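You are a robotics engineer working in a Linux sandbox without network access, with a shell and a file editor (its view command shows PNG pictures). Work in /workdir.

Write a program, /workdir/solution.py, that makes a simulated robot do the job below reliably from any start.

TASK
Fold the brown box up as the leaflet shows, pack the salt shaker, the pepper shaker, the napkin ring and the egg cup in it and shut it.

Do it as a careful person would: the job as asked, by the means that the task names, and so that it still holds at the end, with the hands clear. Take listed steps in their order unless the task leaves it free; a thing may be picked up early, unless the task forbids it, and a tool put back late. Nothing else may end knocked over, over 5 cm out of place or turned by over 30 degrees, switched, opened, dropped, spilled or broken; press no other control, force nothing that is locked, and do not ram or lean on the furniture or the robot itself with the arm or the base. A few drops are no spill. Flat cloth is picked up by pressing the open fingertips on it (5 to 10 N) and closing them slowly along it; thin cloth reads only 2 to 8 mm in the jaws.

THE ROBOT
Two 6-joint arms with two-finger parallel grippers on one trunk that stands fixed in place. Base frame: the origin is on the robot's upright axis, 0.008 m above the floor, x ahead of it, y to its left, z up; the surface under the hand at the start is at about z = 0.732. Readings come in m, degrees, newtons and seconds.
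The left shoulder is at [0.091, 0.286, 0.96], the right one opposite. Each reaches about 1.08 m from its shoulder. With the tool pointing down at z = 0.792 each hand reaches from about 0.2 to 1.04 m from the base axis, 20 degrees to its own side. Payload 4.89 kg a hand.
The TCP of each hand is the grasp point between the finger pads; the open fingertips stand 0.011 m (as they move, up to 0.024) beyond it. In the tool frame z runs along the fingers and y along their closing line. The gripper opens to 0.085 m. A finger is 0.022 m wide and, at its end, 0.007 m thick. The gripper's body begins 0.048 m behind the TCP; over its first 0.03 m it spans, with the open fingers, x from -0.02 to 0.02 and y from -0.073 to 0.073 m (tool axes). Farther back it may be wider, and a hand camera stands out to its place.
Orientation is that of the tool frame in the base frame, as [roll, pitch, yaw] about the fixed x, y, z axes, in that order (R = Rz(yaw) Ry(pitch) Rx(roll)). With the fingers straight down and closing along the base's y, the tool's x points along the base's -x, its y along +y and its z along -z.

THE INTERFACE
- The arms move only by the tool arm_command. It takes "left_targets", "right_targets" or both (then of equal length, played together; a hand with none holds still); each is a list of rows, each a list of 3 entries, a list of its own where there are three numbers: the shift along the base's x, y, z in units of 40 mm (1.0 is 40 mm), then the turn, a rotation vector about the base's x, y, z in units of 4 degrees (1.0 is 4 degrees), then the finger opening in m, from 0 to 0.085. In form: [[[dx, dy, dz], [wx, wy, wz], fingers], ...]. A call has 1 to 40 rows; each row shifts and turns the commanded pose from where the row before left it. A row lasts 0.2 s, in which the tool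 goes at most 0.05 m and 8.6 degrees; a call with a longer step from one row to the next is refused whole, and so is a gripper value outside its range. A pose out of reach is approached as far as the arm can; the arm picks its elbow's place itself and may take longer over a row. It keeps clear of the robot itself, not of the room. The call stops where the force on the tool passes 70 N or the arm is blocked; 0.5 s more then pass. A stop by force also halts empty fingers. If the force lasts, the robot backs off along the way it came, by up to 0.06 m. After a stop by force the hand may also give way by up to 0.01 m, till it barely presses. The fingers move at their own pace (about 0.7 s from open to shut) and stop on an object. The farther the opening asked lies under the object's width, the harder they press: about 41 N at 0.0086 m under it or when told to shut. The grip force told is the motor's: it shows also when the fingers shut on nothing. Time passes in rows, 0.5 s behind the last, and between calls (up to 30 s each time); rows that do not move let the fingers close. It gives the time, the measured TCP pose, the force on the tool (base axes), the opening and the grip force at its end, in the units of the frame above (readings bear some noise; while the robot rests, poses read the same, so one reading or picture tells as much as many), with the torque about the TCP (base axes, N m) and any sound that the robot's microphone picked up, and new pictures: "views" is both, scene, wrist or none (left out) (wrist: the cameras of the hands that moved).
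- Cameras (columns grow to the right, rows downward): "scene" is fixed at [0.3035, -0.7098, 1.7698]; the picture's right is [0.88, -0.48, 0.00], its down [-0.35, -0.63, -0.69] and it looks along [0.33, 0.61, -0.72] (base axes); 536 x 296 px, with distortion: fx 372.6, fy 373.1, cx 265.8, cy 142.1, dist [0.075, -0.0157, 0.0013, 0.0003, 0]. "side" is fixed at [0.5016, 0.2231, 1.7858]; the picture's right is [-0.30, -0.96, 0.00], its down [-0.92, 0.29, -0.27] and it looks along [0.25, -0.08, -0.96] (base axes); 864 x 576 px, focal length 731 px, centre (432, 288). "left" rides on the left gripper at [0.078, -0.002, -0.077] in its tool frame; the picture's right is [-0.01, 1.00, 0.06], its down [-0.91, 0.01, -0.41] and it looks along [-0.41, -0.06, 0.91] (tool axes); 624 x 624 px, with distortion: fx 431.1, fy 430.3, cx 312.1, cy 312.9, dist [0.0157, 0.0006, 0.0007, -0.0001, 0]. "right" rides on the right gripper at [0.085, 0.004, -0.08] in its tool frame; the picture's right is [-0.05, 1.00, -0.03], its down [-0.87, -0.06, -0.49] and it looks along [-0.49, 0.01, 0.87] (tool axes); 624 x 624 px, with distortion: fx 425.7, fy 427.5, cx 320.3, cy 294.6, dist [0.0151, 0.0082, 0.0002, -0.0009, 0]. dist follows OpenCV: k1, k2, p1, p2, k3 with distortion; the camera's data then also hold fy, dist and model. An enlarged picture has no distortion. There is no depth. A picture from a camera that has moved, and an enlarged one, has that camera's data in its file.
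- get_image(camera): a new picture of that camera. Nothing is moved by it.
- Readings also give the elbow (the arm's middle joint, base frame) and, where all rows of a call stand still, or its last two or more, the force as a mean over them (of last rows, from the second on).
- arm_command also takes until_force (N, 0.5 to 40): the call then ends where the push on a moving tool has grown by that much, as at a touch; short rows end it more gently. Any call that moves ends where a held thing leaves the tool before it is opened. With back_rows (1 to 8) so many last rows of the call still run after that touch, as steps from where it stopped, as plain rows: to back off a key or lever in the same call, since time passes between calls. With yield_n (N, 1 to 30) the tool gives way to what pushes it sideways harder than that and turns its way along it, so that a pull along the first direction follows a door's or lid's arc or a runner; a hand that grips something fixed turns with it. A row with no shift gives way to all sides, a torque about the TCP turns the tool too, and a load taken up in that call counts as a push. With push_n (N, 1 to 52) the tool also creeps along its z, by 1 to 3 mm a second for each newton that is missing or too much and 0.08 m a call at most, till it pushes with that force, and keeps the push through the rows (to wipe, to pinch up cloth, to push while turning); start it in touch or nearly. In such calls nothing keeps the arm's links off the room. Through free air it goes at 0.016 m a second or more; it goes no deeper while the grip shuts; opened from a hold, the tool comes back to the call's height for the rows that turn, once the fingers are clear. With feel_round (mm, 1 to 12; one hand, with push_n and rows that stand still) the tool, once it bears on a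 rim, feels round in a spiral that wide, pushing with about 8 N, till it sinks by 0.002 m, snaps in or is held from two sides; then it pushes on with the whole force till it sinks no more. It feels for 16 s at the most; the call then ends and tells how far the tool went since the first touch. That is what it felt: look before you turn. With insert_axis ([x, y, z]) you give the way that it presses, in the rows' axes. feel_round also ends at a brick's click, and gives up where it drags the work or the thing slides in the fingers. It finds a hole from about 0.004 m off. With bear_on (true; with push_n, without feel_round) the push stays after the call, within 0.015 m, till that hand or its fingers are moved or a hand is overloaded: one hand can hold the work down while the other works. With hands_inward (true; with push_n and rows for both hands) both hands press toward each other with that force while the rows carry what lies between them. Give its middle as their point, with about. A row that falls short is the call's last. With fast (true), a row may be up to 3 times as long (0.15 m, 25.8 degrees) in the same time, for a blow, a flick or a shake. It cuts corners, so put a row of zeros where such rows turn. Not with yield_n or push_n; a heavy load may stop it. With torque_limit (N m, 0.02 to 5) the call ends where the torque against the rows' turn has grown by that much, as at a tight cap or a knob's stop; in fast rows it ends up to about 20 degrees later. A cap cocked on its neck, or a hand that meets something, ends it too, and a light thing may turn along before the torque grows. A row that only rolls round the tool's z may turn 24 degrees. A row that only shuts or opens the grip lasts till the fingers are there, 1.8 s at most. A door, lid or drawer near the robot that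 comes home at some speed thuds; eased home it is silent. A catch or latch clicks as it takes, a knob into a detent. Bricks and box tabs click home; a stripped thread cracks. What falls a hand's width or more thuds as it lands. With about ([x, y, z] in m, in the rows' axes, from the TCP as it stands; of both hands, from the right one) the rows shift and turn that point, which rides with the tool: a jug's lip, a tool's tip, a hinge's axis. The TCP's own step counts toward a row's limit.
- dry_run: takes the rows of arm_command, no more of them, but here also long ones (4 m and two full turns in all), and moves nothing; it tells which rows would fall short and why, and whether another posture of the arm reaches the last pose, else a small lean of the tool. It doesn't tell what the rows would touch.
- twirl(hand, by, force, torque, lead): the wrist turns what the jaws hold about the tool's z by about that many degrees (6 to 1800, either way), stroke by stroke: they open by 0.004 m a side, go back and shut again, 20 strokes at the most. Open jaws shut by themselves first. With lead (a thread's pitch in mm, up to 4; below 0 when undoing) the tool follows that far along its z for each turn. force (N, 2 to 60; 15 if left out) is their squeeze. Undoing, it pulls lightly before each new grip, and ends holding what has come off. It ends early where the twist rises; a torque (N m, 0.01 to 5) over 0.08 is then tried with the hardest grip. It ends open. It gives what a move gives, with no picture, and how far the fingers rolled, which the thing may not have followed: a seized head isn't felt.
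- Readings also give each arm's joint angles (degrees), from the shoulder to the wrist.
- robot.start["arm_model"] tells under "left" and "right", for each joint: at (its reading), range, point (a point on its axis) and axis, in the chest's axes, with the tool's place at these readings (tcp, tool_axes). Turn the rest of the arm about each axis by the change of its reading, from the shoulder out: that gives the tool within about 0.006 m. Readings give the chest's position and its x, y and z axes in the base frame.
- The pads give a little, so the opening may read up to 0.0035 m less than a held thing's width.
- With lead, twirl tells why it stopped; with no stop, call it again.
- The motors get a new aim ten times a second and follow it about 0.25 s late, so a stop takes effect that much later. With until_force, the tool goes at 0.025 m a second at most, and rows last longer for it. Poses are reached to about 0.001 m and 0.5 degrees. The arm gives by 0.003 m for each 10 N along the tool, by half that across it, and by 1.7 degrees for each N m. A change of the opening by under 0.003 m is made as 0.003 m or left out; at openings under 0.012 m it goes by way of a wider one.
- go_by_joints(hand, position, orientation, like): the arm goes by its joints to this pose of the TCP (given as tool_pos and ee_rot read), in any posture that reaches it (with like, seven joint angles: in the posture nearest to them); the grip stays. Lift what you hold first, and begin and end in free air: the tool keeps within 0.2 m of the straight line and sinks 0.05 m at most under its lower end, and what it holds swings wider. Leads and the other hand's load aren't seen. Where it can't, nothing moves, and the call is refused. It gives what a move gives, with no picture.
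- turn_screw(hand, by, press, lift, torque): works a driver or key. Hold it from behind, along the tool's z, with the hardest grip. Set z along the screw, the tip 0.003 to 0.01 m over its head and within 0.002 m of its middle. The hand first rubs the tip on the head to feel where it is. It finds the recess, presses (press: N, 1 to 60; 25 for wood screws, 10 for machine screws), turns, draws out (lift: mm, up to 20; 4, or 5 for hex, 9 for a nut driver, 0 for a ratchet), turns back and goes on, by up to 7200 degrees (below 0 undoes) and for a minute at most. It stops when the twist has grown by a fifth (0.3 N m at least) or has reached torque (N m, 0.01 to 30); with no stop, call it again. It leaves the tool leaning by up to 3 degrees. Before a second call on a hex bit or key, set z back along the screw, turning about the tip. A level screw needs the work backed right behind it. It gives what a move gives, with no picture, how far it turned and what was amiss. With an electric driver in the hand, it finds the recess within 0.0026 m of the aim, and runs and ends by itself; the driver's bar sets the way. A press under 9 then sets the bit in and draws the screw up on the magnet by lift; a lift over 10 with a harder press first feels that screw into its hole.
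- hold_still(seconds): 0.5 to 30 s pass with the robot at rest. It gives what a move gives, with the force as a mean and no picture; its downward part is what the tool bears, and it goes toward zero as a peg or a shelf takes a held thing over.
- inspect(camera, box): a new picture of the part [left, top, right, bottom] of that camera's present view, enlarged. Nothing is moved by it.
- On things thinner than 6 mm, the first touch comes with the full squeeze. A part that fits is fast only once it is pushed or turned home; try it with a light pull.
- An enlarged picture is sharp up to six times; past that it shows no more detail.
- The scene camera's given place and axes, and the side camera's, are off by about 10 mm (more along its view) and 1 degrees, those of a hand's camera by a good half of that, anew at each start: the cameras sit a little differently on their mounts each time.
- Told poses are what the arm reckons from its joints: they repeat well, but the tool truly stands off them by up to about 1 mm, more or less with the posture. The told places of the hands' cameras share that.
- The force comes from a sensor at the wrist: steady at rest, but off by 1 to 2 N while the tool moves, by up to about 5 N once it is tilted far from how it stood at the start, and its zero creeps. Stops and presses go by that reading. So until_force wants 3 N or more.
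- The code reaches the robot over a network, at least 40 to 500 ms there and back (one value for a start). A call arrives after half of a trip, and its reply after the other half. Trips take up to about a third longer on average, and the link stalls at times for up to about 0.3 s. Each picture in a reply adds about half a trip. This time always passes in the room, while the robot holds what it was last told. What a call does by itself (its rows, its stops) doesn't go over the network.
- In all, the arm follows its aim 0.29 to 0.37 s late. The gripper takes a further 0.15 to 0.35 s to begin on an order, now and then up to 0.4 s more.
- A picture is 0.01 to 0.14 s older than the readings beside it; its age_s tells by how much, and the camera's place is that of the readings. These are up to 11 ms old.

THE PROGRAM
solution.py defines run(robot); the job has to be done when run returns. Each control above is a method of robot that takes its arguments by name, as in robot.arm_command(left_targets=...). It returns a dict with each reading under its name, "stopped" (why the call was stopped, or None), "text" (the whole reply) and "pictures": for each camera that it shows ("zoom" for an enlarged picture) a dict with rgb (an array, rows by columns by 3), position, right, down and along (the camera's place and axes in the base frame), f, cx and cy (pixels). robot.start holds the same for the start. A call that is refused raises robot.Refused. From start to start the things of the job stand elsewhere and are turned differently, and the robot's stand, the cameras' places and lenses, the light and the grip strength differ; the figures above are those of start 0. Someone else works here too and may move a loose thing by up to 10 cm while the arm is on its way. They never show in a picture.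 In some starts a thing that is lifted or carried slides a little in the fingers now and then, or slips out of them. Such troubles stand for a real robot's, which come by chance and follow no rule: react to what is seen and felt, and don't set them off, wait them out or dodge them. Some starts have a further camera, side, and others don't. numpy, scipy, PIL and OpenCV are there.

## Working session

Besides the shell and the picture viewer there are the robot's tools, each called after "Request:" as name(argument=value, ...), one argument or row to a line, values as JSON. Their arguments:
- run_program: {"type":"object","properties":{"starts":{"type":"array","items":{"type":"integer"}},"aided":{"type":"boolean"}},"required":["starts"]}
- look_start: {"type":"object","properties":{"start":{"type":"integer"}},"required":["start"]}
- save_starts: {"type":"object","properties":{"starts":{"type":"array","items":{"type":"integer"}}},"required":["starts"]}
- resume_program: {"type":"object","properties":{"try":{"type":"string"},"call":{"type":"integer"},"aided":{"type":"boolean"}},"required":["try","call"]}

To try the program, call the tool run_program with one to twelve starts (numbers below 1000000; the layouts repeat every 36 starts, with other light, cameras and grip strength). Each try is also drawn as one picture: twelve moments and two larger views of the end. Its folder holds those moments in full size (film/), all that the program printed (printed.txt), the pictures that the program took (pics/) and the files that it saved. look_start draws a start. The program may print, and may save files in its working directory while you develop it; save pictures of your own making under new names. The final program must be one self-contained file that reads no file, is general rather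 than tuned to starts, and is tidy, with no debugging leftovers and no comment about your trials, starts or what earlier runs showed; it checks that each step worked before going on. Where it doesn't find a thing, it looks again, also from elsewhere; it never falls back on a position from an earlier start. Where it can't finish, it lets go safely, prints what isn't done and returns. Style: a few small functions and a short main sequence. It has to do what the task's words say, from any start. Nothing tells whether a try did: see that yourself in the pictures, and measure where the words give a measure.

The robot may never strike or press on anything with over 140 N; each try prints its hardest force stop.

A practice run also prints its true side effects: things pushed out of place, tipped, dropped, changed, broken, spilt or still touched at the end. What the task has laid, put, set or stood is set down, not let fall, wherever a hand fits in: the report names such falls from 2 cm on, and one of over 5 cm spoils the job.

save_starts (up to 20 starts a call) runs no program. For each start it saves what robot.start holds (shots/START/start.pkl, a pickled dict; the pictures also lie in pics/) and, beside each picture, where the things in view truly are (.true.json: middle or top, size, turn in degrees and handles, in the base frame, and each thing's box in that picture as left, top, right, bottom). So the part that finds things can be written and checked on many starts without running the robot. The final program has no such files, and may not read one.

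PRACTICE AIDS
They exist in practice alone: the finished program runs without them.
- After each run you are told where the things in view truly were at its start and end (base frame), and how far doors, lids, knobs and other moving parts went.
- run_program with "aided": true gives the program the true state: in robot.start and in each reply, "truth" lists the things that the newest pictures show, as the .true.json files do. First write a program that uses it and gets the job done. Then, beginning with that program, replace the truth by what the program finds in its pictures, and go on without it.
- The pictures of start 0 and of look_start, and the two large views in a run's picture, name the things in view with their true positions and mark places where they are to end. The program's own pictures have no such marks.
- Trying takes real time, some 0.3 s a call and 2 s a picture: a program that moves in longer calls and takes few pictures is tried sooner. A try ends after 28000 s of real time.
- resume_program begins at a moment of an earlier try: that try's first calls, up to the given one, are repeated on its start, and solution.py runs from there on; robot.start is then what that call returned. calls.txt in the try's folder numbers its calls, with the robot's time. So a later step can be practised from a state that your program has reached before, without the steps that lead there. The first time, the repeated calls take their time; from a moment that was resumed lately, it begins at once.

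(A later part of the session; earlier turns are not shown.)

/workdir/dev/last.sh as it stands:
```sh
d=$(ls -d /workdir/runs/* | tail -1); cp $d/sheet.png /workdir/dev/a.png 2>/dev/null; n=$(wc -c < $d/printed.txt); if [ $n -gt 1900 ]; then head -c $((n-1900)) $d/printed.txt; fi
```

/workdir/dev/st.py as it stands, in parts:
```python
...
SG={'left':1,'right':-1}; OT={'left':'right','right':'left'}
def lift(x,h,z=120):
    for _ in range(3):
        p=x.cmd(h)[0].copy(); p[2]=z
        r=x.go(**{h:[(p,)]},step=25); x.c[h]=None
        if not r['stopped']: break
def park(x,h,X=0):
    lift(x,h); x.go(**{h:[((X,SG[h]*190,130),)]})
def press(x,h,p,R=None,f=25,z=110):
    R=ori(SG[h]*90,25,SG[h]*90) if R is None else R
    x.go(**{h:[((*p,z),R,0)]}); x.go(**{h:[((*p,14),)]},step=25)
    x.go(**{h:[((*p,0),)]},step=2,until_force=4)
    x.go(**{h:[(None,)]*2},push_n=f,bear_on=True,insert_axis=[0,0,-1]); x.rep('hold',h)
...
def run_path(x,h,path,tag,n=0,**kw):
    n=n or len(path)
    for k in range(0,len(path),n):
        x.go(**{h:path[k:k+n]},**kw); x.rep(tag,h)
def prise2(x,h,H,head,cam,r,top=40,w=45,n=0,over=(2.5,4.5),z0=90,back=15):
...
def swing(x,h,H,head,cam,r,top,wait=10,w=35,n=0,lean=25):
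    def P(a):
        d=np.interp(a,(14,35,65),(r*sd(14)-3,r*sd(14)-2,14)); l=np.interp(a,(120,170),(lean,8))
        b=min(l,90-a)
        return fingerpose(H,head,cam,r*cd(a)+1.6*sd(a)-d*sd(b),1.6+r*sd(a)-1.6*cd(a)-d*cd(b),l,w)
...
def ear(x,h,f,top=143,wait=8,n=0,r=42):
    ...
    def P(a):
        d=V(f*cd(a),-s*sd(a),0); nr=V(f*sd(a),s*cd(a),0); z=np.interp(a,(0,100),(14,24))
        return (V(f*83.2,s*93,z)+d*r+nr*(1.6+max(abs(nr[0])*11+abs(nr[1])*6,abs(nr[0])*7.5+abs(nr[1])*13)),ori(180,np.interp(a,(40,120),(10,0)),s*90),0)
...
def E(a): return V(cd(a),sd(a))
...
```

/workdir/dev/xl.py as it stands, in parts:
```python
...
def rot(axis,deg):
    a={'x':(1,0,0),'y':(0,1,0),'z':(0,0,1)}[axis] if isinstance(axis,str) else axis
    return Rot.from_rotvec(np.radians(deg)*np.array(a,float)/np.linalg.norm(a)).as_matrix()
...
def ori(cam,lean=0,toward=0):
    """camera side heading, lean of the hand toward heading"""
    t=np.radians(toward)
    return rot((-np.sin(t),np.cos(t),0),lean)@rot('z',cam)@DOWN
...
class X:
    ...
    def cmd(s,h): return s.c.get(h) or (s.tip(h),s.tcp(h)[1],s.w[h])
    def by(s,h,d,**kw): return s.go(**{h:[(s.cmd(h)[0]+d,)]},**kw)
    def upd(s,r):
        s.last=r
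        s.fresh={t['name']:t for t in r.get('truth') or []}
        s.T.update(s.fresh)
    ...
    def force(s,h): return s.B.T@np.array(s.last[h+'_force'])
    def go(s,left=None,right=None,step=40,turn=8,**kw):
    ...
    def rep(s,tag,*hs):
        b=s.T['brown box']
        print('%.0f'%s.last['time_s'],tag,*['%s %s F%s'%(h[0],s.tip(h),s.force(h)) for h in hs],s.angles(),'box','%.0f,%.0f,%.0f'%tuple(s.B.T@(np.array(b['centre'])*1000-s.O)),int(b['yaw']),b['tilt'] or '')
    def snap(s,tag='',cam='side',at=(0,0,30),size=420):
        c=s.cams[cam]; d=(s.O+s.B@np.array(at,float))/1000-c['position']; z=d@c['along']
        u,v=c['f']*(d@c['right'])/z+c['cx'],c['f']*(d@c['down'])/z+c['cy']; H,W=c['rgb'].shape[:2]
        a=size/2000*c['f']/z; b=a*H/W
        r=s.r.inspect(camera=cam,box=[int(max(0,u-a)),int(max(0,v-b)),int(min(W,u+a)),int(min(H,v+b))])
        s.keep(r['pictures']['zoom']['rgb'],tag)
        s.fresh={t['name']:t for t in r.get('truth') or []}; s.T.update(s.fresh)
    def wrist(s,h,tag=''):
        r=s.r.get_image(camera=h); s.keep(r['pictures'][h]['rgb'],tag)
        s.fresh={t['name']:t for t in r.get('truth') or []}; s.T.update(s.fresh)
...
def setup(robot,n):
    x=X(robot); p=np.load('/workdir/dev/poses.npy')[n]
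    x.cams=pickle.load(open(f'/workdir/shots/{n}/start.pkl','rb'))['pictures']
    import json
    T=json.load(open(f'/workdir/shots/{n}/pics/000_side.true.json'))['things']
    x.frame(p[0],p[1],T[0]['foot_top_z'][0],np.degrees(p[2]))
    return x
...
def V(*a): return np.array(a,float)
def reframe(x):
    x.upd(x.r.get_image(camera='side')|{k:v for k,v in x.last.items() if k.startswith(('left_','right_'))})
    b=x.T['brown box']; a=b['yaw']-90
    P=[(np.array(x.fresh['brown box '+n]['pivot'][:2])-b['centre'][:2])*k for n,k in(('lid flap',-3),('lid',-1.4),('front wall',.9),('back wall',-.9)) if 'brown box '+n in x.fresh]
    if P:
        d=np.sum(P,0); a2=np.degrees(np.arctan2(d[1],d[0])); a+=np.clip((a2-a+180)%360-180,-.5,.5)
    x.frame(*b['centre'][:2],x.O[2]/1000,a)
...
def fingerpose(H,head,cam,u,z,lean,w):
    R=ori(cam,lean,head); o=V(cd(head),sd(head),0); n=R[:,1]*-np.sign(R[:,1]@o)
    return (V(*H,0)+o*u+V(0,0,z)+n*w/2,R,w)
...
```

Request:
resume_program(
  try="020_start4",
  call=99,
  aided=true,
)

```text
start 4: the program ran to its end; ended at 242 s after 15 calls; force stops 0; side effects: order box is still touched; picture: runs/021_start4/film.png
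truly, at the start (base frame, m): brown box middle [0.668, 0.071, 0.74], turned 90.0 degrees; salt shaker middle [0.599, 0.45, 0.759], turned 166.0 degrees; brown box inside top [0.666, 0.071, 0.741], turned 90.0 degrees; pepper shaker middle [0.599, 0.343, 0.759], turned -15.0 degrees; napkin ring middle [0.729, 0.277, 0.752], turned -40.0 degrees; egg cup middle [0.785, 0.341, 0.758], turned 59.0 degrees; brown box left back ear middle [0.555, -0.047, 0.74], turned to 0.0 degrees (shut 90.0, open 0.0); brown box back wall middle [0.554, 0.071, 0.74], turned to -0.0 degrees (shut 90.0, open 0.0); brown box left side middle [0.667, -0.047, 0.74], turned to 0.0 degrees (shut 90.0, open 0.0); brown box left lid wing middle [0.443, -0.036, 0.74], turned to 0.0 degrees (shut 90.0, open 0.0); brown box lid middle [0.446, 0.072, 0.74], turned to 0.0 degrees (shut 90.0, open 0.0); brown box right back ear middle [0.556, 0.189, 0.74], turned to 0.0 degrees (shut 90.0, open 0.0); brown box left front ear middle [0.78, -0.047, 0.74], turned to -0.0 degrees (shut 90.0, open 0.0); brown box right lid wing middle [0.443, 0.179, 0.74], turned to 0.0 degrees (shut 90.0, open 0.0); brown box lid flap middle [0.343, 0.072, 0.74], turned to 0.0 degrees (shut 90.0, open 0.0); brown box right side middle [0.668, 0.189, 0.74], turned to 0.0 degrees (shut 90.0, open 0.0)
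truly, at the end (base frame, m): brown box middle [0.585, 0.0, 0.74], turned 90.0 degrees; salt shaker middle [0.599, 0.45, 0.759], turned 166.0 degrees; brown box inside top [0.583, 0.0, 0.741], turned 90.0 degrees; pepper shaker middle [0.599, 0.343, 0.759], turned -15.0 degrees; napkin ring middle [0.729, 0.277, 0.752], turned -40.0 degrees; egg cup middle [0.785, 0.341, 0.758], turned 59.0 degrees; brown box left side middle [0.584, -0.093, 0.767], turned to 88.2 degrees (shut 90.0, open 0.0); brown box left back ear middle [0.473, -0.101, 0.766], turned to -15.9 degrees (shut 90.0, open 0.0); brown box inner wall middle [0.68, 0.0, 0.799], turned to 67.3 degrees (shut 90.0, open 0.0); brown box back wall middle [0.471, 0.0, 0.74], turned to 0.1 degrees (shut 90.0, open 0.0); brown box wall top middle [0.704, 0.0, 0.785], turned to 37.8 degrees (shut 90.0, open 0.0); brown box front wall middle [0.688, 0.0, 0.761], turned to 51.7 degrees (shut 90.0, open 0.0); brown box right front ear middle [0.67, 0.063, 0.768], turned to 85.5 degrees (shut 90.0, open 0.0); brown box left front ear middle [0.669, -0.063, 0.767], turned to 87.6 degrees (shut 90.0, open 0.0); brown box right side middle [0.585, 0.092, 0.767], turned to 87.6 degrees (shut 90.0, open 0.0); brown box right back ear middle [0.473, 0.099, 0.766], turned to -13.0 degrees (shut 90.0, open 0.0)
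truly, parts that move: brown box left back ear turns from 90 (shut) to 0 (open) degrees: 0 at the start, -16 to 0 on the way, -15.9 at the end; brown box back wall turns from 90 (shut) to 0 (open) degrees: -0 at the start, -0 to 0.1 on the way, 0.1 at the end; brown box left side turns from 90 (shut) to 0 (open) degrees: 0 at the start, 0 to 88.2 on the way, 88.2 at the end; brown box left lid wing turns from 90 (shut) to 0 (open) degrees: 0 at the start, 0 to 0.1 on the way, 0.1 at the end; brown box lid turns from 90 (shut) to 0 (open) degrees: 0 at the start, 0 to 0 on the way, -0 at the end; brown box right back ear turns from 90 (shut) to 0 (open) degrees: 0 at the start, -13 to 0 on the way, -13 at the end; brown box left front ear turns from 90 (shut) to 0 (open) degrees: -0 at the start, -0 to 93.5 on the way, 87.6 at the end; brown box right lid wing turns from 90 (shut) to 0 (open) degrees: 0 at the start, 0 to 0 on the way, 0 at the end
226 pinch 9.7 11.0 l [83.5 14.6 21.7] F[1.4 1.3 2.1] fw=90 iw=113 lbe=-16 lfe=90 ls=88 rbe=-13 rfe=90 rs=88 wt=67 box 0,0,2 91 
227 push l [83.5 14.6 21.7] F[-0.4  2.3  7.8]  box 0,0,2 91 
229 push l [83.6 14.6 21.6] F[-1.7  3.3 13.7]  box 0,0,2 91 
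230 push l [84.  14.2 19.4] F[-1.9  2.6 14.4]  box 0,0,2 91 
231 push l [83.6 14.  16.5] F[-1.6 -0.2 15.2]  box 0,0,2 91 
233 push l [83.8 14.2 13.6] F[-1.6 -0.1 15.4]  box 0,0,2 91 
234 push l [83.7 14.  10.9] F[-1.6 -0.3 15.3]  box 0,0,2 91 
235 push l [84.  14.   7.8] F[-2.1  0.1 15.8]  box 0,0,2 91 
239 open l [83.3 13.9  7.3] F[-1.9 -0.8  0.6] fw=89 iw=102 wt=57 box 0,0,2 91 
240 up l [ 83.4  13.6 119.1] F[-0.5 -0.3 -0.9] fw=52 iw=67 lfe=88 rfe=86 wt=38 box 2,-0,2 90
```

View /workdir/runs/021_start4/sheet.png

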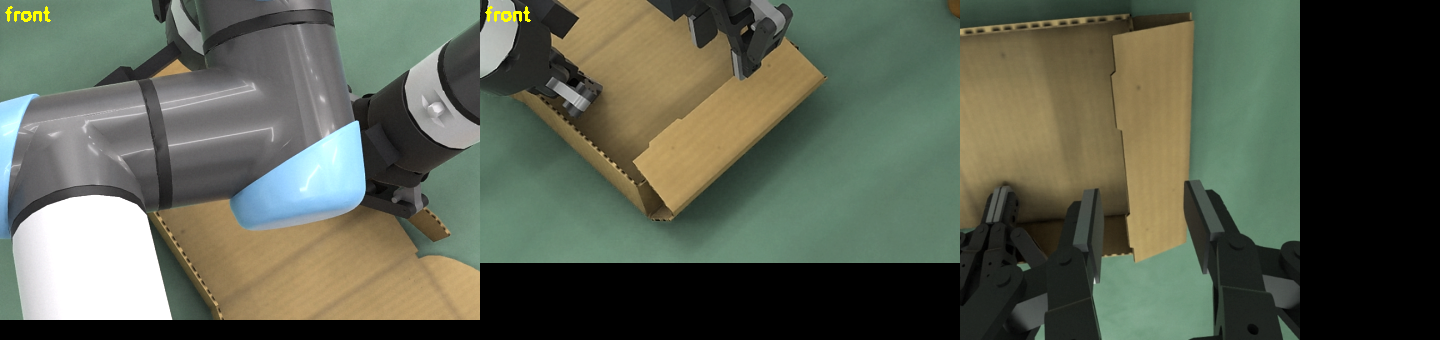

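```bash
cd /workdir; cat > solution.py <<'EOF'
import sys; sys.path.insert(0,'/workdir/dev')
from st import *
def run(robot):
    x=setup(robot,4); reframe(x); h='left'; g='right'
    print(x.last['left_width'],x.last['left_gripper_force'])
    lift(x,g,80); R=ori(-90,20,-90)
    x.go(right=[((-20,-70,85),R),((81,-65,85),)]); x.go(right=[((81,-62,64),)],step=10); x.rep('above',g,h)
    for k in range(10):
        r=x.by(g,(0,0,-3),step=1.5); x.rep('push %.1f'%(x.last[h+'_width']*1000),g,h)
        if r['stopped'] or x.force(g)[2]>45: break
    x.snap('front',at=(80,0,30)); x.snap('front','scene',at=(80,0,30)); x.wrist('right')
    lift(x,g,100); x.rep('off',g)
    x.go(**{h:[(None,None,40)]*3}); x.rep('open',h); lift(x,h); x.rep('up',h)
    x.snap('front'); x.snap('front','scene',at=(80,0,30)); x.wrist('left')
EOF
```

```text
(no output)
```

Request:
resume_program(
  try="020_start4",
  call=99,
  aided=true,
)

```text
start 4: the program ran to its end; ended at 249 s after 22 calls; force stops 0; side effects: none; picture: runs/022_start4/film.png
truly, at the start (base frame, m): brown box middle [0.668, 0.071, 0.74], turned 90.0 degrees; salt shaker middle [0.599, 0.45, 0.759], turned 166.0 degrees; brown box inside top [0.666, 0.071, 0.741], turned 90.0 degrees; pepper shaker middle [0.599, 0.343, 0.759], turned -15.0 degrees; napkin ring middle [0.729, 0.277, 0.752], turned -40.0 degrees; egg cup middle [0.785, 0.341, 0.758], turned 59.0 degrees; brown box left back ear middle [0.555, -0.047, 0.74], turned to 0.0 degrees (shut 90.0, open 0.0); brown box back wall middle [0.554, 0.071, 0.74], turned to -0.0 degrees (shut 90.0, open 0.0); brown box left side middle [0.667, -0.047, 0.74], turned to 0.0 degrees (shut 90.0, open 0.0); brown box left lid wing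 middle [0.443, -0.036, 0.74], turned to 0.0 degrees (shut 90.0, open 0.0); brown box lid middle [0.446, 0.072, 0.74], turned to 0.0 degrees (shut 90.0, open 0.0); brown box right back ear middle [0.556, 0.189, 0.74], turned to 0.0 degrees (shut 90.0, open 0.0); brown box left front ear middle [0.78, -0.047, 0.74], turned to -0.0 degrees (shut 90.0, open 0.0); brown box right lid wing middle [0.443, 0.179, 0.74], turned to 0.0 degrees (shut 90.0, open 0.0); brown box lid flap middle [0.343, 0.072, 0.74], turned to 0.0 degrees (shut 90.0, open 0.0); brown box right side middle [0.668, 0.189, 0.74], turned to 0.0 degrees (shut 90.0, open 0.0)
truly, at the end (base frame, m): brown box middle [0.582, 0.0, 0.74], turned 91.0 degrees; salt shaker middle [0.599, 0.45, 0.759], turned 166.0 degrees; brown box inside top [0.581, 0.0, 0.742], turned 91.0 degrees; pepper shaker middle [0.599, 0.343, 0.759], turned -15.0 degrees; napkin ring middle [0.729, 0.277, 0.752], turned -40.0 degrees; egg cup middle [0.785, 0.341, 0.758], turned 59.0 degrees; brown box wall top middle [0.666, 0.001, 0.793], turned to 83.5 degrees (shut 90.0, open 0.0); brown box left front ear middle [0.666, -0.062, 0.767], turned to 89.6 degrees (shut 90.0, open 0.0); brown box inner wall middle [0.662, 0.001, 0.768], turned to 95.7 degrees (shut 90.0, open 0.0); brown box front wall middle [0.669, 0.001, 0.767], turned to 89.5 degrees (shut 90.0, open 0.0); brown box right front ear middle [0.665, 0.064, 0.767], turned to 89.6 degrees (shut 90.0, open 0.0); brown box left side middle [0.583, -0.092, 0.767], turned to 88.9 degrees (shut 90.0, open 0.0); brown box right side middle [0.581, 0.092, 0.767], turned to 88.9 degrees (shut 90.0, open 0.0); brown box left back ear middle [0.472, -0.101, 0.766], turned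 to -15.9 degrees (shut 90.0, open 0.0); brown box back wall middle [0.469, -0.001, 0.74], turned to 0.0 degrees (shut 90.0, open 0.0); brown box right back ear middle [0.469, 0.097, 0.766], turned to -13.0 degrees (shut 90.0, open 0.0)
truly, parts that move: brown box left back ear turns from 90 (shut) to 0 (open) degrees: 0 at the start, -15.9 to 0 on the way, -15.9 at the end; brown box back wall turns from 90 (shut) to 0 (open) degrees: -0 at the start, -1.2 to -0 on the way, 0 at the end; brown box left side turns from 90 (shut) to 0 (open) degrees: 0 at the start, 0 to 88.9 on the way, 88.9 at the end; brown box left lid wing turns from 90 (shut) to 0 (open) degrees: 0 at the start, 0 to 0 on the way, 0 at the end; brown box lid turns from 90 (shut) to 0 (open) degrees: 0 at the start, -0.3 to 0 on the way, -0.3 at the end; brown box right back ear turns from 90 (shut) to 0 (open) degrees: 0 at the start, -13 to 0 on the way, -13 at the end; brown box left front ear turns from 90 (shut) to 0 (open) degrees: -0 at the start, -0 to 89.6 on the way, 89.6 at the end; brown box right lid wing turns from 90 (shut) to 0 (open) degrees: 0 at the start, 0 to 0 on the way, 0 at the end
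0.0097 5.0
229 above r [ 81.4 -62.2  64.5] F[-0.1  0.3  0. ] l [83.1 14.5 21.8] F[-0.9  0.2  2.4] fw=90 iw=113 lbe=-16 ls=88 rbe=-13 rfe=90 rs=88 wt=67 box -1,1,2 90 
230 push 9.2 r [ 81.5 -62.6  62. ] F[-0.4  0.6  3.2] l [83.1 14.5 21.8] F[-0.9  0.4  2.2]  box -1,1,2 90 
231 push 9.2 r [ 81.5 -62.7  61.8] F[-1.8  0.2  8.3] l [83.1 14.5 21.8] F[-0.2  0.1  1.6]  box -1,1,2 90 
233 push 9.7 r [ 81.8 -62.7  61.6] F[-3.   0.  14.8] l [83.3 14.5 21.8] F[0.6 0.1 1.5]  box -1,1,2 91 
234 push 9.7 r [ 82.2 -62.5  61.3] F[-4.6 -0.3 20.5] l [83.5 14.5 21.8] F[1.9 0.1 0.7] bw=-1 iw=110 wt=70 box -1,1,3 91 1
235 push 9.7 r [ 82.4 -62.2  60.1] F[-5.1 -1.9 24.1] l [83.5 14.6 21.7] F[2.6 0.1 0.6] iw=105 ls=89 rs=89 wt=75 box -1,1,3 91 1
   > heard: click, click
237 push 9.7 r [ 82.5 -62.1  59.7] F[-6.  -2.  29.3] l [83.5 14.8 21.6] F[ 3.1 -0.   0.1] iw=100 wt=80 box -1,0,3 91 1
238 push 9.7 r [ 82.6 -62.1  59.6] F[-7.4 -2.3 36.1] l [83.5 14.9 21.6] F[ 4.   0.1 -0.2]  box 0,0,3 91 1
239 push 9.7 r [ 82.5 -62.2  59.7] F[-7.1 -1.  42.2] l [83.6 14.9 21.6] F[4.5 1.  0.2]  box 0,0,3 91 1
241 push 9.9 r [ 82.7 -62.2  59.4] F[-8.2 -0.9 46. ] l [83.6 15.  21.6] F[ 4.8  0.9 -0.2] iw=98 wt=82 box 0,0,3 91 1
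244 off r [ 81.4 -62.2 100.3] F[ 0.1  0.5 -0.4] bw=0 iw=96 lfe=90 wt=85 box -1,0,2 91 
246 open l [82.7 14.5 20.3] F[-0.6 -0.3 -0.3] wt=84 box -1,0,2 91 
248 up l [ 82.7  14.5 119. ] F[-0.6  0.1 -0.7]  box -1,0,2 91
```

View /workdir/runs/022_start4/sheet.png

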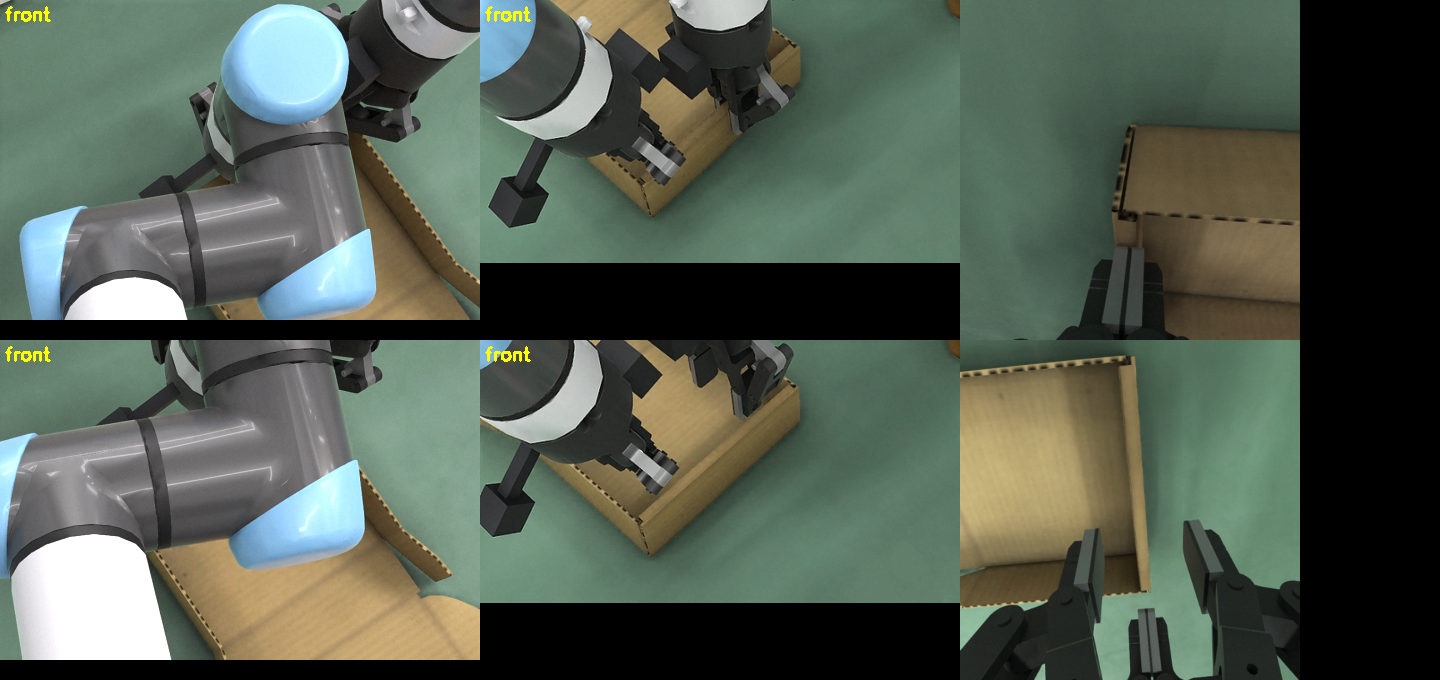

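```bash
cd /workdir
cat > solution.py <<'EOF'
import sys; sys.path.insert(0,'/workdir/dev')
from st import *
def wing(x,h,top=172,n=0):
    s=SG[h]; e=prise2(x,h,(-240,s*87),s*90,180,45,top=46)
    swing(x,h,(-240,s*(87+e)),s*90,180,45,top,n=n,wait=10)
def run(robot):
    x=setup(robot,4); reframe(x); h='left'; g='right'
    park(x,g); x.go(left=[((83.3,0,30),)],step=20); x.go(left=[(None,None,6)]*3); x.by(h,(105,0,0),step=12); x.go(left=[(None,None,40)]*3); park(x,h); reframe(x)
    press(x,g,(30,-45)); ear(x,h,-1,top=148); park(x,h); park(x,g); reframe(x)
    press(x,h,(30,45)); ear(x,g,-1,top=148); park(x,g,-220); park(x,h,-220); reframe(x); x.snap('ears')
    press(x,h,(-220,45)); wing(x,g,n=6); x.snap('wing',at=(-220,0,30)); park(x,g,-220); park(x,h,-220); reframe(x)
    press(x,g,(-185,-40)); wing(x,h); x.snap('wing',at=(-220,0,30)); park(x,h,-300); x.go(left=[(None,ori(90))])
    e=prise2(x,h,(-302.6,20),180,90,44.4,top=46); swing(x,h,(-302.6-e,20),180,90,44.4,172,n=6); x.snap('flap',at=(-220,0,30))
    park(x,h,-220); park(x,g,-220); x.snap('flap',at=(-220,0,30)); x.snap('flap','scene',at=(-220,0,30)); x.rep('end')
EOF
tail -1 runs/022_start4/calls.txt
```

```text
121 248.8 s get_image
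```

Request:
resume_program(
  try="022_start4",
  call=121,
  aided=true,
)

```text
start 4: the program ran to its end; ended at 485 s after 104 calls; force stops 0; side effects: none; picture: runs/023_start4/film.png
truly, at the start (base frame, m): brown box middle [0.668, 0.071, 0.74], turned 90.0 degrees; salt shaker middle [0.599, 0.45, 0.759], turned 166.0 degrees; brown box inside top [0.666, 0.071, 0.741], turned 90.0 degrees; pepper shaker middle [0.599, 0.343, 0.759], turned -15.0 degrees; napkin ring middle [0.729, 0.277, 0.752], turned -40.0 degrees; egg cup middle [0.785, 0.341, 0.758], turned 59.0 degrees; brown box left back ear middle [0.555, -0.047, 0.74], turned to 0.0 degrees (shut 90.0, open 0.0); brown box back wall middle [0.554, 0.071, 0.74], turned to -0.0 degrees (shut 90.0, open 0.0); brown box left side middle [0.667, -0.047, 0.74], turned to 0.0 degrees (shut 90.0, open 0.0); brown box left lid wing middle [0.443, -0.036, 0.74], turned to 0.0 degrees (shut 90.0, open 0.0); brown box lid middle [0.446, 0.072, 0.74], turned to 0.0 degrees (shut 90.0, open 0.0); brown box right back ear middle [0.556, 0.189, 0.74], turned to 0.0 degrees (shut 90.0, open 0.0); brown box left front ear middle [0.78, -0.047, 0.74], turned to -0.0 degrees (shut 90.0, open 0.0); brown box right lid wing middle [0.443, 0.179, 0.74], turned to 0.0 degrees (shut 90.0, open 0.0); brown box lid flap middle [0.343, 0.072, 0.74], turned to 0.0 degrees (shut 90.0, open 0.0); brown box right side middle [0.668, 0.189, 0.74], turned to 0.0 degrees (shut 90.0, open 0.0)
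truly, at the end (base frame, m): brown box middle [0.691, 0.003, 0.74], turned 91.0 degrees; salt shaker middle [0.599, 0.45, 0.759], turned 166.0 degrees; brown box inside top [0.69, 0.003, 0.742], turned 91.0 degrees; pepper shaker middle [0.599, 0.343, 0.759], turned -15.0 degrees; napkin ring middle [0.729, 0.277, 0.752], turned -40.0 degrees; egg cup middle [0.785, 0.341, 0.758], turned 59.0 degrees; brown box right lid wing middle [0.465, 0.081, 0.76], turned to 100.0 degrees (shut 90.0, open 0.0); brown box left lid wing middle [0.468, -0.086, 0.76], turned to 100.2 degrees (shut 90.0, open 0.0); brown box right back ear middle [0.605, 0.063, 0.767], turned to 87.3 degrees (shut 90.0, open 0.0); brown box left back ear middle [0.608, -0.062, 0.767], turned to 87.8 degrees (shut 90.0, open 0.0); brown box lid flap middle [0.393, -0.004, 0.762], turned to 99.9 degrees (shut 90.0, open 0.0); brown box lid middle [0.47, -0.002, 0.74], turned to 0.0 degrees (shut 90.0, open 0.0); brown box back wall middle [0.578, 0.0, 0.74], turned to -0.0 degrees (shut 90.0, open 0.0); brown box left side middle [0.693, -0.089, 0.767], turned to 88.9 degrees (shut 90.0, open 0.0); brown box right side middle [0.689, 0.095, 0.767], turned to 88.9 degrees (shut 90.0, open 0.0); brown box right front ear middle [0.773, 0.067, 0.767], turned to 89.6 degrees (shut 90.0, open 0.0)
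truly, parts that move: brown box left back ear turns from 90 (shut) to 0 (open) degrees: 0 at the start, -15.9 to 148.5 on the way, 87.8 at the end; brown box back wall turns from 90 (shut) to 0 (open) degrees: -0 at the start, -1.2 to -0 on the way, -0 at the end; brown box left side turns from 90 (shut) to 0 (open) degrees: 0 at the start, 0 to 88.9 on the way, 88.9 at the end; brown box left lid wing turns from 90 (shut) to 0 (open) degrees: 0 at the start, 0 to 167.3 on the way, 100.2 at the end; brown box lid turns from 90 (shut) to 0 (open) degrees: 0 at the start, -0.3 to 0.2 on the way, 0 at the end; brown box right back ear turns from 90 (shut) to 0 (open) degrees: 0 at the start, -13 to 148.3 on the way, 87.3 at the end; brown box left front ear turns from 90 (shut) to 0 (open) degrees: -0 at the start, -0 to -0 on the way, -0 at the end; brown box right lid wing turns from 90 (shut) to 0 (open) degrees: 0 at the start, 0 to 167 on the way, 100 at the end
273 hold r [ 30.3 -45.1   7. ] F[-6.6 -0.7 22.1] fw=90 iw=97 lbe=-16 ls=89 rbe=-13 rfe=90 rs=89 wt=82 box 0,0,2 90 
282 ear l [-56.   57.   23.8] F[-0.8 -1.2  0.2] rbe=148 box 0,0,2 90 
292 off l [-103.8   54.1   22.3] F[-0.5  0.   0. ] rbe=87 box 0,1,2 90 
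310 hold l [29.9 45.4  7.8] F[-8.7  2.4 21.9]  box 0,0,2 90 
319 ear r [-56.6 -57.   23.9] F[-0.4  1.  -0.1] lbe=148 box 0,0,2 90 
329 off r [-103.4  -54.3   21.9] F[ 0.4  0.4 -0.1] lbe=88 box 0,0,2 90 
348 hold l [-219.6   44.9    7.5] F[-6.9  1.9 24.7]  box 0,0,2 90 
353 table 51.8 0.7 r [-240.  -116.3    3.8] F[-2.2 -0.6  5.5]  box 0,0,2 90 
356 edge 44.1 0.5 r [-240.3 -108.     3.5] F[-2.1 -8.6  3.1]  box 0,0,2 90 
359 prise r [-240.3  -95.7   33. ] F[-1.7 -9.6  2. ] llw=41 box 0,1,2 90 
361 let r [-239.8 -112.4   16.9] F[-0.2  0.3 -0.1] llw=16 box 0,1,2 90 
364 swing r [-240.1  -89.8   36.3] F[-0.1 -5.2  0.1] llw=58 box 1,1,2 90 
367 swing r [-239.4  -58.8   39.3] F[-1.6 -3.7  1.2] llw=111 box 1,1,2 90 
369 swing r [-239.2  -38.2   12.6] F[-0.5  0.2  4.2] llw=166 box 1,1,2 90 
383 off r [-239.8  -77.7   90.4] F[ 0.   0.4 -0.6] llw=100 box 1,1,2 90 
400 hold r [-185.8  -40.5    7.1] F[-5.5 -0.5 24.8]  box 0,0,2 90 
406 table 51.5 1.1 l [-239.6  116.     4.1] F[-1.3  0.5  6.5]  box 0,0,2 90 
408 edge 44.3 0.9 l [-239.9  108.5    3.9] F[-1.3  4.8  2.2]  box 0,0,2 90 
411 prise l [-239.9   92.4   33.7] F[-0.7  0.5 -0.8] rlw=3 box -1,0,2 91 
413 let l [-239.8  112.8   16.2] F[-0.2  0.  -0.3]  box -1,0,2 91 
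420 swing l [-239.5   38.9   11.6] F[1.1 0.6 4.6] rlw=166 box 1,-0,2 92 
434 off l [-240.5   77.2   89.4] F[-1.6  1.2 -1.9] rlw=100 box 1,1,2 92 
447 table 50.3 1.0 l [-330.4   20.8    4.2] F[0.2 1.1 4.7]  box 1,1,2 92 
449 edge 43.5 1.2 l [-323.1   21.4    4.3] F[-6.2  0.3  0.7]  box 1,1,2 92 
452 prise l [-309.4   22.1   34.3] F[-9.9  3.3  3.2] lf=42 box 2,1,2 91 
454 let l [-326.6   20.9   16.5] F[ 0.3 -0.5 -0.2] lf=16 box 2,1,2 91 
458 swing l [-303.9   21.    36.1] F[-4.5 -1.1 -0.3] lf=58 box 2,-0,2 91 
460 swing l [-274.4   20.7   38.9] F[-4.2  1.3  1.7] lf=110 box 2,-0,2 91 
462 swing l [-253.7   20.2   12.9] F[ 0.3 -0.   3.6] lf=166 box 2,-0,2 91 
476 off l [-292.4   20.    91.5] F[-0.3  0.  -1.2] lf=100 box 2,1,2 91 
484 end  box 1,1,2 91
```

```bash
cd /workdir; sh dev/last.sh
```

```text
273 hold r [ 30.3 -45.1   7. ] F[-6.6 -0.7 22.1] fw=90 iw=97 lbe=-16 ls=89 rbe=-13 rfe=90 rs=89 wt=82 box 0,0,2 90 
282 ear l [-56.   57.   23.8] F[-0.8 -1.2  0.2] rbe=148 box 0,0,2 90 
292 off l [-103.8   54.1   22.3] F[-0.5  0.   0. ] rbe=87 box 0,1,2 90 
310 hold l [29.9 45.4  7.8] F[-8.7  2.4 21.9]  box 0,0,2 90 
319 ear r [-56.6 -57.   2
```

View /workdir/dev/a.png

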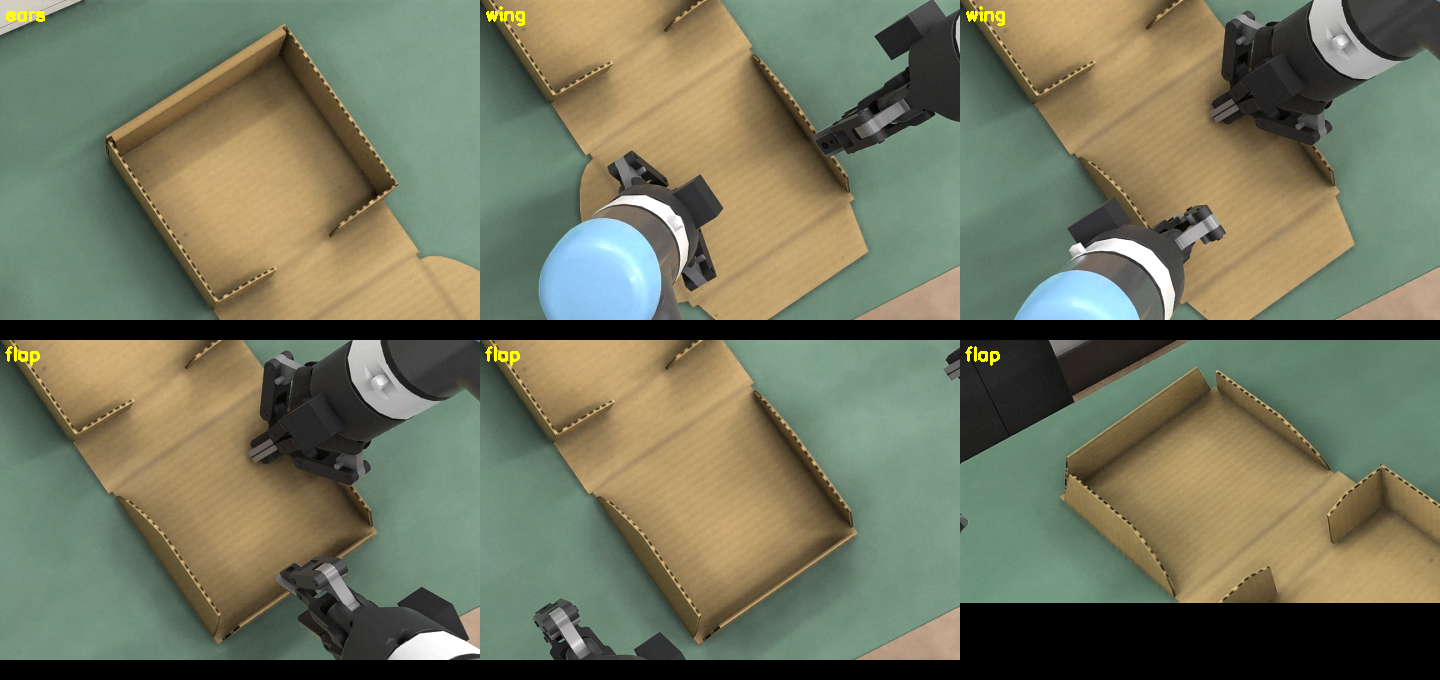

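```bash
cd /workdir
cat >> dev/st.py <<'EOF'
def wing(x,h,top=172,n=0):
    s=SG[h]; e=prise2(x,h,(-240,s*87),s*90,180,45,top=46)
    swing(x,h,(-240,s*(87+e)),s*90,180,45,top,n=n,wait=10)
def lidpt(b,g,d): return V(0,1.6)+53.1*E(b)+d*E(b+g)+1.6*E(b+g-90)
EOF
cat > solution.py <<'EOF'
import sys; sys.path.insert(0,'/workdir/dev')
from st import *
def run(robot):
    x=setup(robot,4); reframe(x); h='left'; g='right'
    x.go(right=[((83.3,-45,110),ori(-90),40)]); x.go(right=[((83.3,-45,30),)],step=20); x.go(right=[(None,None,3)]*3); x.by(g,(0,0,-3)); x.rep('pinch',g)
    H=(-86.6,20); P=lambda u,z,l=8,w=45:fingerpose(H,180,90,u,z,l,w)
    x.go(left=[P(226,80)]); x.go(left=[P(225,6)],step=20); x.go(left=[P(224,0),P(214,0)],step=3); x.rep('edge',h)
    def L(A):
        b=max(0,.6*A-12); return P(*(lidpt(b,A-b,np.interp(A,(0,15,65,100),(160.5,159,156,140)))),np.interp(A,(10,60),(8,25)),np.interp(A,(0,40),(45,85)))
    run_path(x,h,[L(A) for A in np.linspace(4,120,30)],'raise',5)
    x.snap('up',at=(-120,0,80)); x.snap('up','scene',at=(-120,0,80)); x.wrist(h)
    x.go(left=[L(A) for A in np.linspace(120,50,8)]); x.by(h,(-40,0,0)); x.rep('off',h)
    x.snap('up',at=(-120,0,80)); x.snap('up','scene',at=(-120,0,80)); x.wrist(h)
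EOF
tail -1 runs/023_start4/calls.txt
```

```text
225 484.6 s inspect
```

Request:
resume_program(
  try="023_start4",
  call=225,
  aided=true,
)

```text
start 4: the program ran to its end; ended at 518 s after 22 calls; force stops 0; side effects: order box front is still touched; order box inner is still touched; picture: runs/024_start4/film.png
truly, at the start (base frame, m): brown box middle [0.668, 0.071, 0.74], turned 90.0 degrees; salt shaker middle [0.599, 0.45, 0.759], turned 166.0 degrees; brown box inside top [0.666, 0.071, 0.741], turned 90.0 degrees; pepper shaker middle [0.599, 0.343, 0.759], turned -15.0 degrees; napkin ring middle [0.729, 0.277, 0.752], turned -40.0 degrees; egg cup middle [0.785, 0.341, 0.758], turned 59.0 degrees; brown box left back ear middle [0.555, -0.047, 0.74], turned to 0.0 degrees (shut 90.0, open 0.0); brown box back wall middle [0.554, 0.071, 0.74], turned to -0.0 degrees (shut 90.0, open 0.0); brown box left side middle [0.667, -0.047, 0.74], turned to 0.0 degrees (shut 90.0, open 0.0); brown box left lid wing middle [0.443, -0.036, 0.74], turned to 0.0 degrees (shut 90.0, open 0.0); brown box lid middle [0.446, 0.072, 0.74], turned to 0.0 degrees (shut 90.0, open 0.0); brown box right back ear middle [0.556, 0.189, 0.74], turned to 0.0 degrees (shut 90.0, open 0.0); brown box left front ear middle [0.78, -0.047, 0.74], turned to -0.0 degrees (shut 90.0, open 0.0); brown box right lid wing middle [0.443, 0.179, 0.74], turned to 0.0 degrees (shut 90.0, open 0.0); brown box lid flap middle [0.343, 0.072, 0.74], turned to 0.0 degrees (shut 90.0, open 0.0); brown box right side middle [0.668, 0.189, 0.74], turned to 0.0 degrees (shut 90.0, open 0.0)
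truly, at the end (base frame, m): brown box middle [0.692, 0.002, 0.74], turned 91.0 degrees; salt shaker middle [0.599, 0.45, 0.759], turned 166.0 degrees; brown box inside top [0.69, 0.002, 0.741], turned 91.0 degrees; pepper shaker middle [0.599, 0.343, 0.759], turned -15.0 degrees; napkin ring middle [0.729, 0.277, 0.752], turned -40.0 degrees; egg cup middle [0.785, 0.341, 0.758], turned 59.0 degrees; brown box left front ear middle [0.776, -0.058, 0.767], turned to 89.6 degrees (shut 90.0, open 0.0); brown box wall top middle [0.775, 0.004, 0.794], turned to 81.9 degrees (shut 90.0, open 0.0); brown box inner wall middle [0.772, 0.004, 0.768], turned to 98.5 degrees (shut 90.0, open 0.0); brown box front wall middle [0.778, 0.004, 0.767], turned to 89.7 degrees (shut 90.0, open 0.0); brown box left side middle [0.693, -0.09, 0.767], turned to 88.9 degrees (shut 90.0, open 0.0); brown box lid flap middle [0.393, -0.004, 0.762], turned to 99.9 degrees (shut 90.0, open 0.0); brown box right lid wing middle [0.465, 0.081, 0.76], turned to 100.0 degrees (shut 90.0, open 0.0); brown box right side middle [0.69, 0.094, 0.767], turned to 88.9 degrees (shut 90.0, open 0.0); brown box lid middle [0.47, -0.002, 0.74], turned to 0.0 degrees (shut 90.0, open 0.0); brown box left back ear middle [0.608, -0.062, 0.767], turned to 87.7 degrees (shut 90.0, open 0.0)
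truly, parts that move: brown box left back ear turns from 90 (shut) to 0 (open) degrees: 0 at the start, -15.9 to 148.5 on the way, 87.7 at the end; brown box back wall turns from 90 (shut) to 0 (open) degrees: -0 at the start, -0.3 to -0 on the way, -0 at the end; brown box left side turns from 90 (shut) to 0 (open) degrees: 0 at the start, 0 to 88.9 on the way, 88.9 at the end; brown box left lid wing turns from 90 (shut) to 0 (open) degrees: 0 at the start, 0 to 167.3 on the way, 100.2 at the end; brown box lid turns from 90 (shut) to 0 (open) degrees: 0 at the start, 0 to 0.2 on the way, 0 at the end; brown box right back ear turns from 90 (shut) to 0 (open) degrees: 0 at the start, -13 to 148.3 on the way, 87.2 at the end; brown box left front ear turns from 90 (shut) to 0 (open) degrees: -0 at the start, -0 to 89.6 on the way, 89.6 at the end; brown box right lid wing turns from 90 (shut) to 0 (open) degrees: 0 at the start, 0 to 167 on the way, 100 at the end
493 pinch r [ 83.  -45.   30.8] F[-2.2  0.2  5.4] fw=90 iw=98 lbe=88 lfe=90 ls=89 rbe=87 rfe=90 rlw=100 rs=89 wt=82 box -1,0,2 91 
499 edge l [-280.    20.3    4. ] F[-4.4 -1.1  3. ] llw=100 lf=100 box 0,0,2 91 
500 raise l [-257.2   20.3   61. ] F[-0.4  0.3 -1.3]  box 1,-1,2 91 
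503 raise l [-220.6   20.4  125.8] F[-0.2  0.1 -0.9]  box 1,-1,2 91 
505 raise l [-177.    20.5  175.6] F[-0.3  0.  -0.2]  box 1,-1,2 91 
507 raise l [-119.4   20.4  196.8] F[-0.6 -0.1 -0.1]  box 1,-1,2 91 
509 raise l [-61.3  20.1 196.5] F[-0.6  0.4  0. ]  box 1,-1,2 91 
511 raise l [ -6.1  20.7 187.2] F[-0.7  0.1  0. ]  box 1,-1,2 91 
516 off l [-240.5   20.9  152.1] F[ 0.   0.  -0.5]  box 1,-1,2 91
```

```bash
cd /workdir; sh dev/last.sh
```

```text
(no output)
```

View /workdir/dev/a.png

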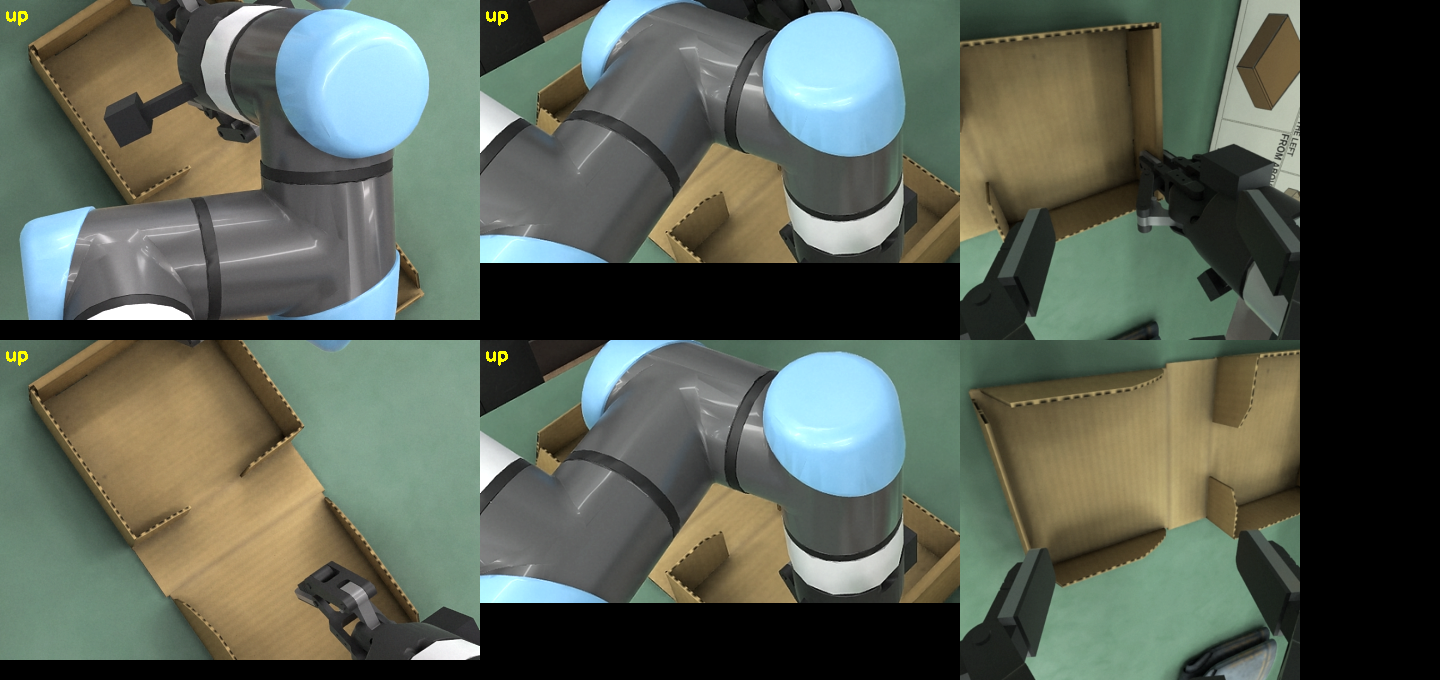

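```bash
cd /workdir; cat > solution.py <<'EOF'
import sys; sys.path.insert(0,'/workdir/dev')
from st import *
def run(robot):
    x=setup(robot,4); reframe(x); h='left'; g='right'; x.w[g]=3
    R0=rot('x',6)@ori(180,35,180); p0=V(-235,85,20); C=V(-86.6,0,1.6)
    W=lambda b,w:(C+rot('y',b)@(p0-C),rot('y',b)@R0,w)
    x.go(left=[(p0-R0[:,2]*90,R0,30)]); x.go(left=[W(0,30)],step=20); x.go(left=[W(0,0)]*3); x.rep('wing',h)
    run_path(x,h,[W(b,0) for b in np.linspace(0,90,19)[1:]],'raise',6)
    x.snap('up',at=(-120,0,80)); x.snap('up','scene',at=(-120,0,80)); x.upd(robot.hold_still(seconds=10))
    x.go(left=[W(b,0) for b in np.linspace(90,45,10)]); x.rep('back',h); x.go(left=[W(45,30)]*3); x.by(h,-70*x.cmd(h)[1][:,2]); x.rep('off',h)
    x.go(left=[((-200,200,240),ori(90),85)]); x.rep('off',h)
    x.snap('up',at=(-120,0,80)); x.snap('up','scene',at=(-120,0,80))
    x.go(right=[(None,None,40)]*3); lift(x,g,80); x.go(right=[((105,-50,80),ori(-90,20,-45),0)]); x.go(right=[((102,-50,30),)],step=20); x.rep('stop',g)
    H=(-86.6,20); P=lambda u,z,l=25,w=85:fingerpose(H,180,90,u,z,l,w)
    def L(A):
        b=np.interp(A,(0,45,110),(0,45,90)); return P(*(lidpt(b,A-b,np.interp(A,(30,65,100),(150,145,135)))+3*E(A-90)),np.interp(A,(110,170),(35,10)),0)
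    x.go(left=[(L(25)[0]+(-30,0,130),*L(25)[1:]),(L(25)[0]+(-30,0,0),)])
    run_path(x,h,[L(A) for A in np.linspace(25,150,25)],'shut',5); x.snap('150',at=(0,0,80)); x.snap('150','scene',at=(0,0,80))
    run_path(x,h,[L(A) for A in np.linspace(152,180,12)],'shut',3); x.upd(robot.hold_still(seconds=10))
    x.by(h,(0,0,20),step=5); x.rep('off',h); x.by(h,(0,0,60),step=10); x.rep('off',h); x.by(h,(0,200,60)); park(x,g); x.snap('end'); x.snap('end','scene'); x.rep('end')
EOF
tail -1 runs/024_start4/calls.txt
```

```text
247 517.2 s get_image
```

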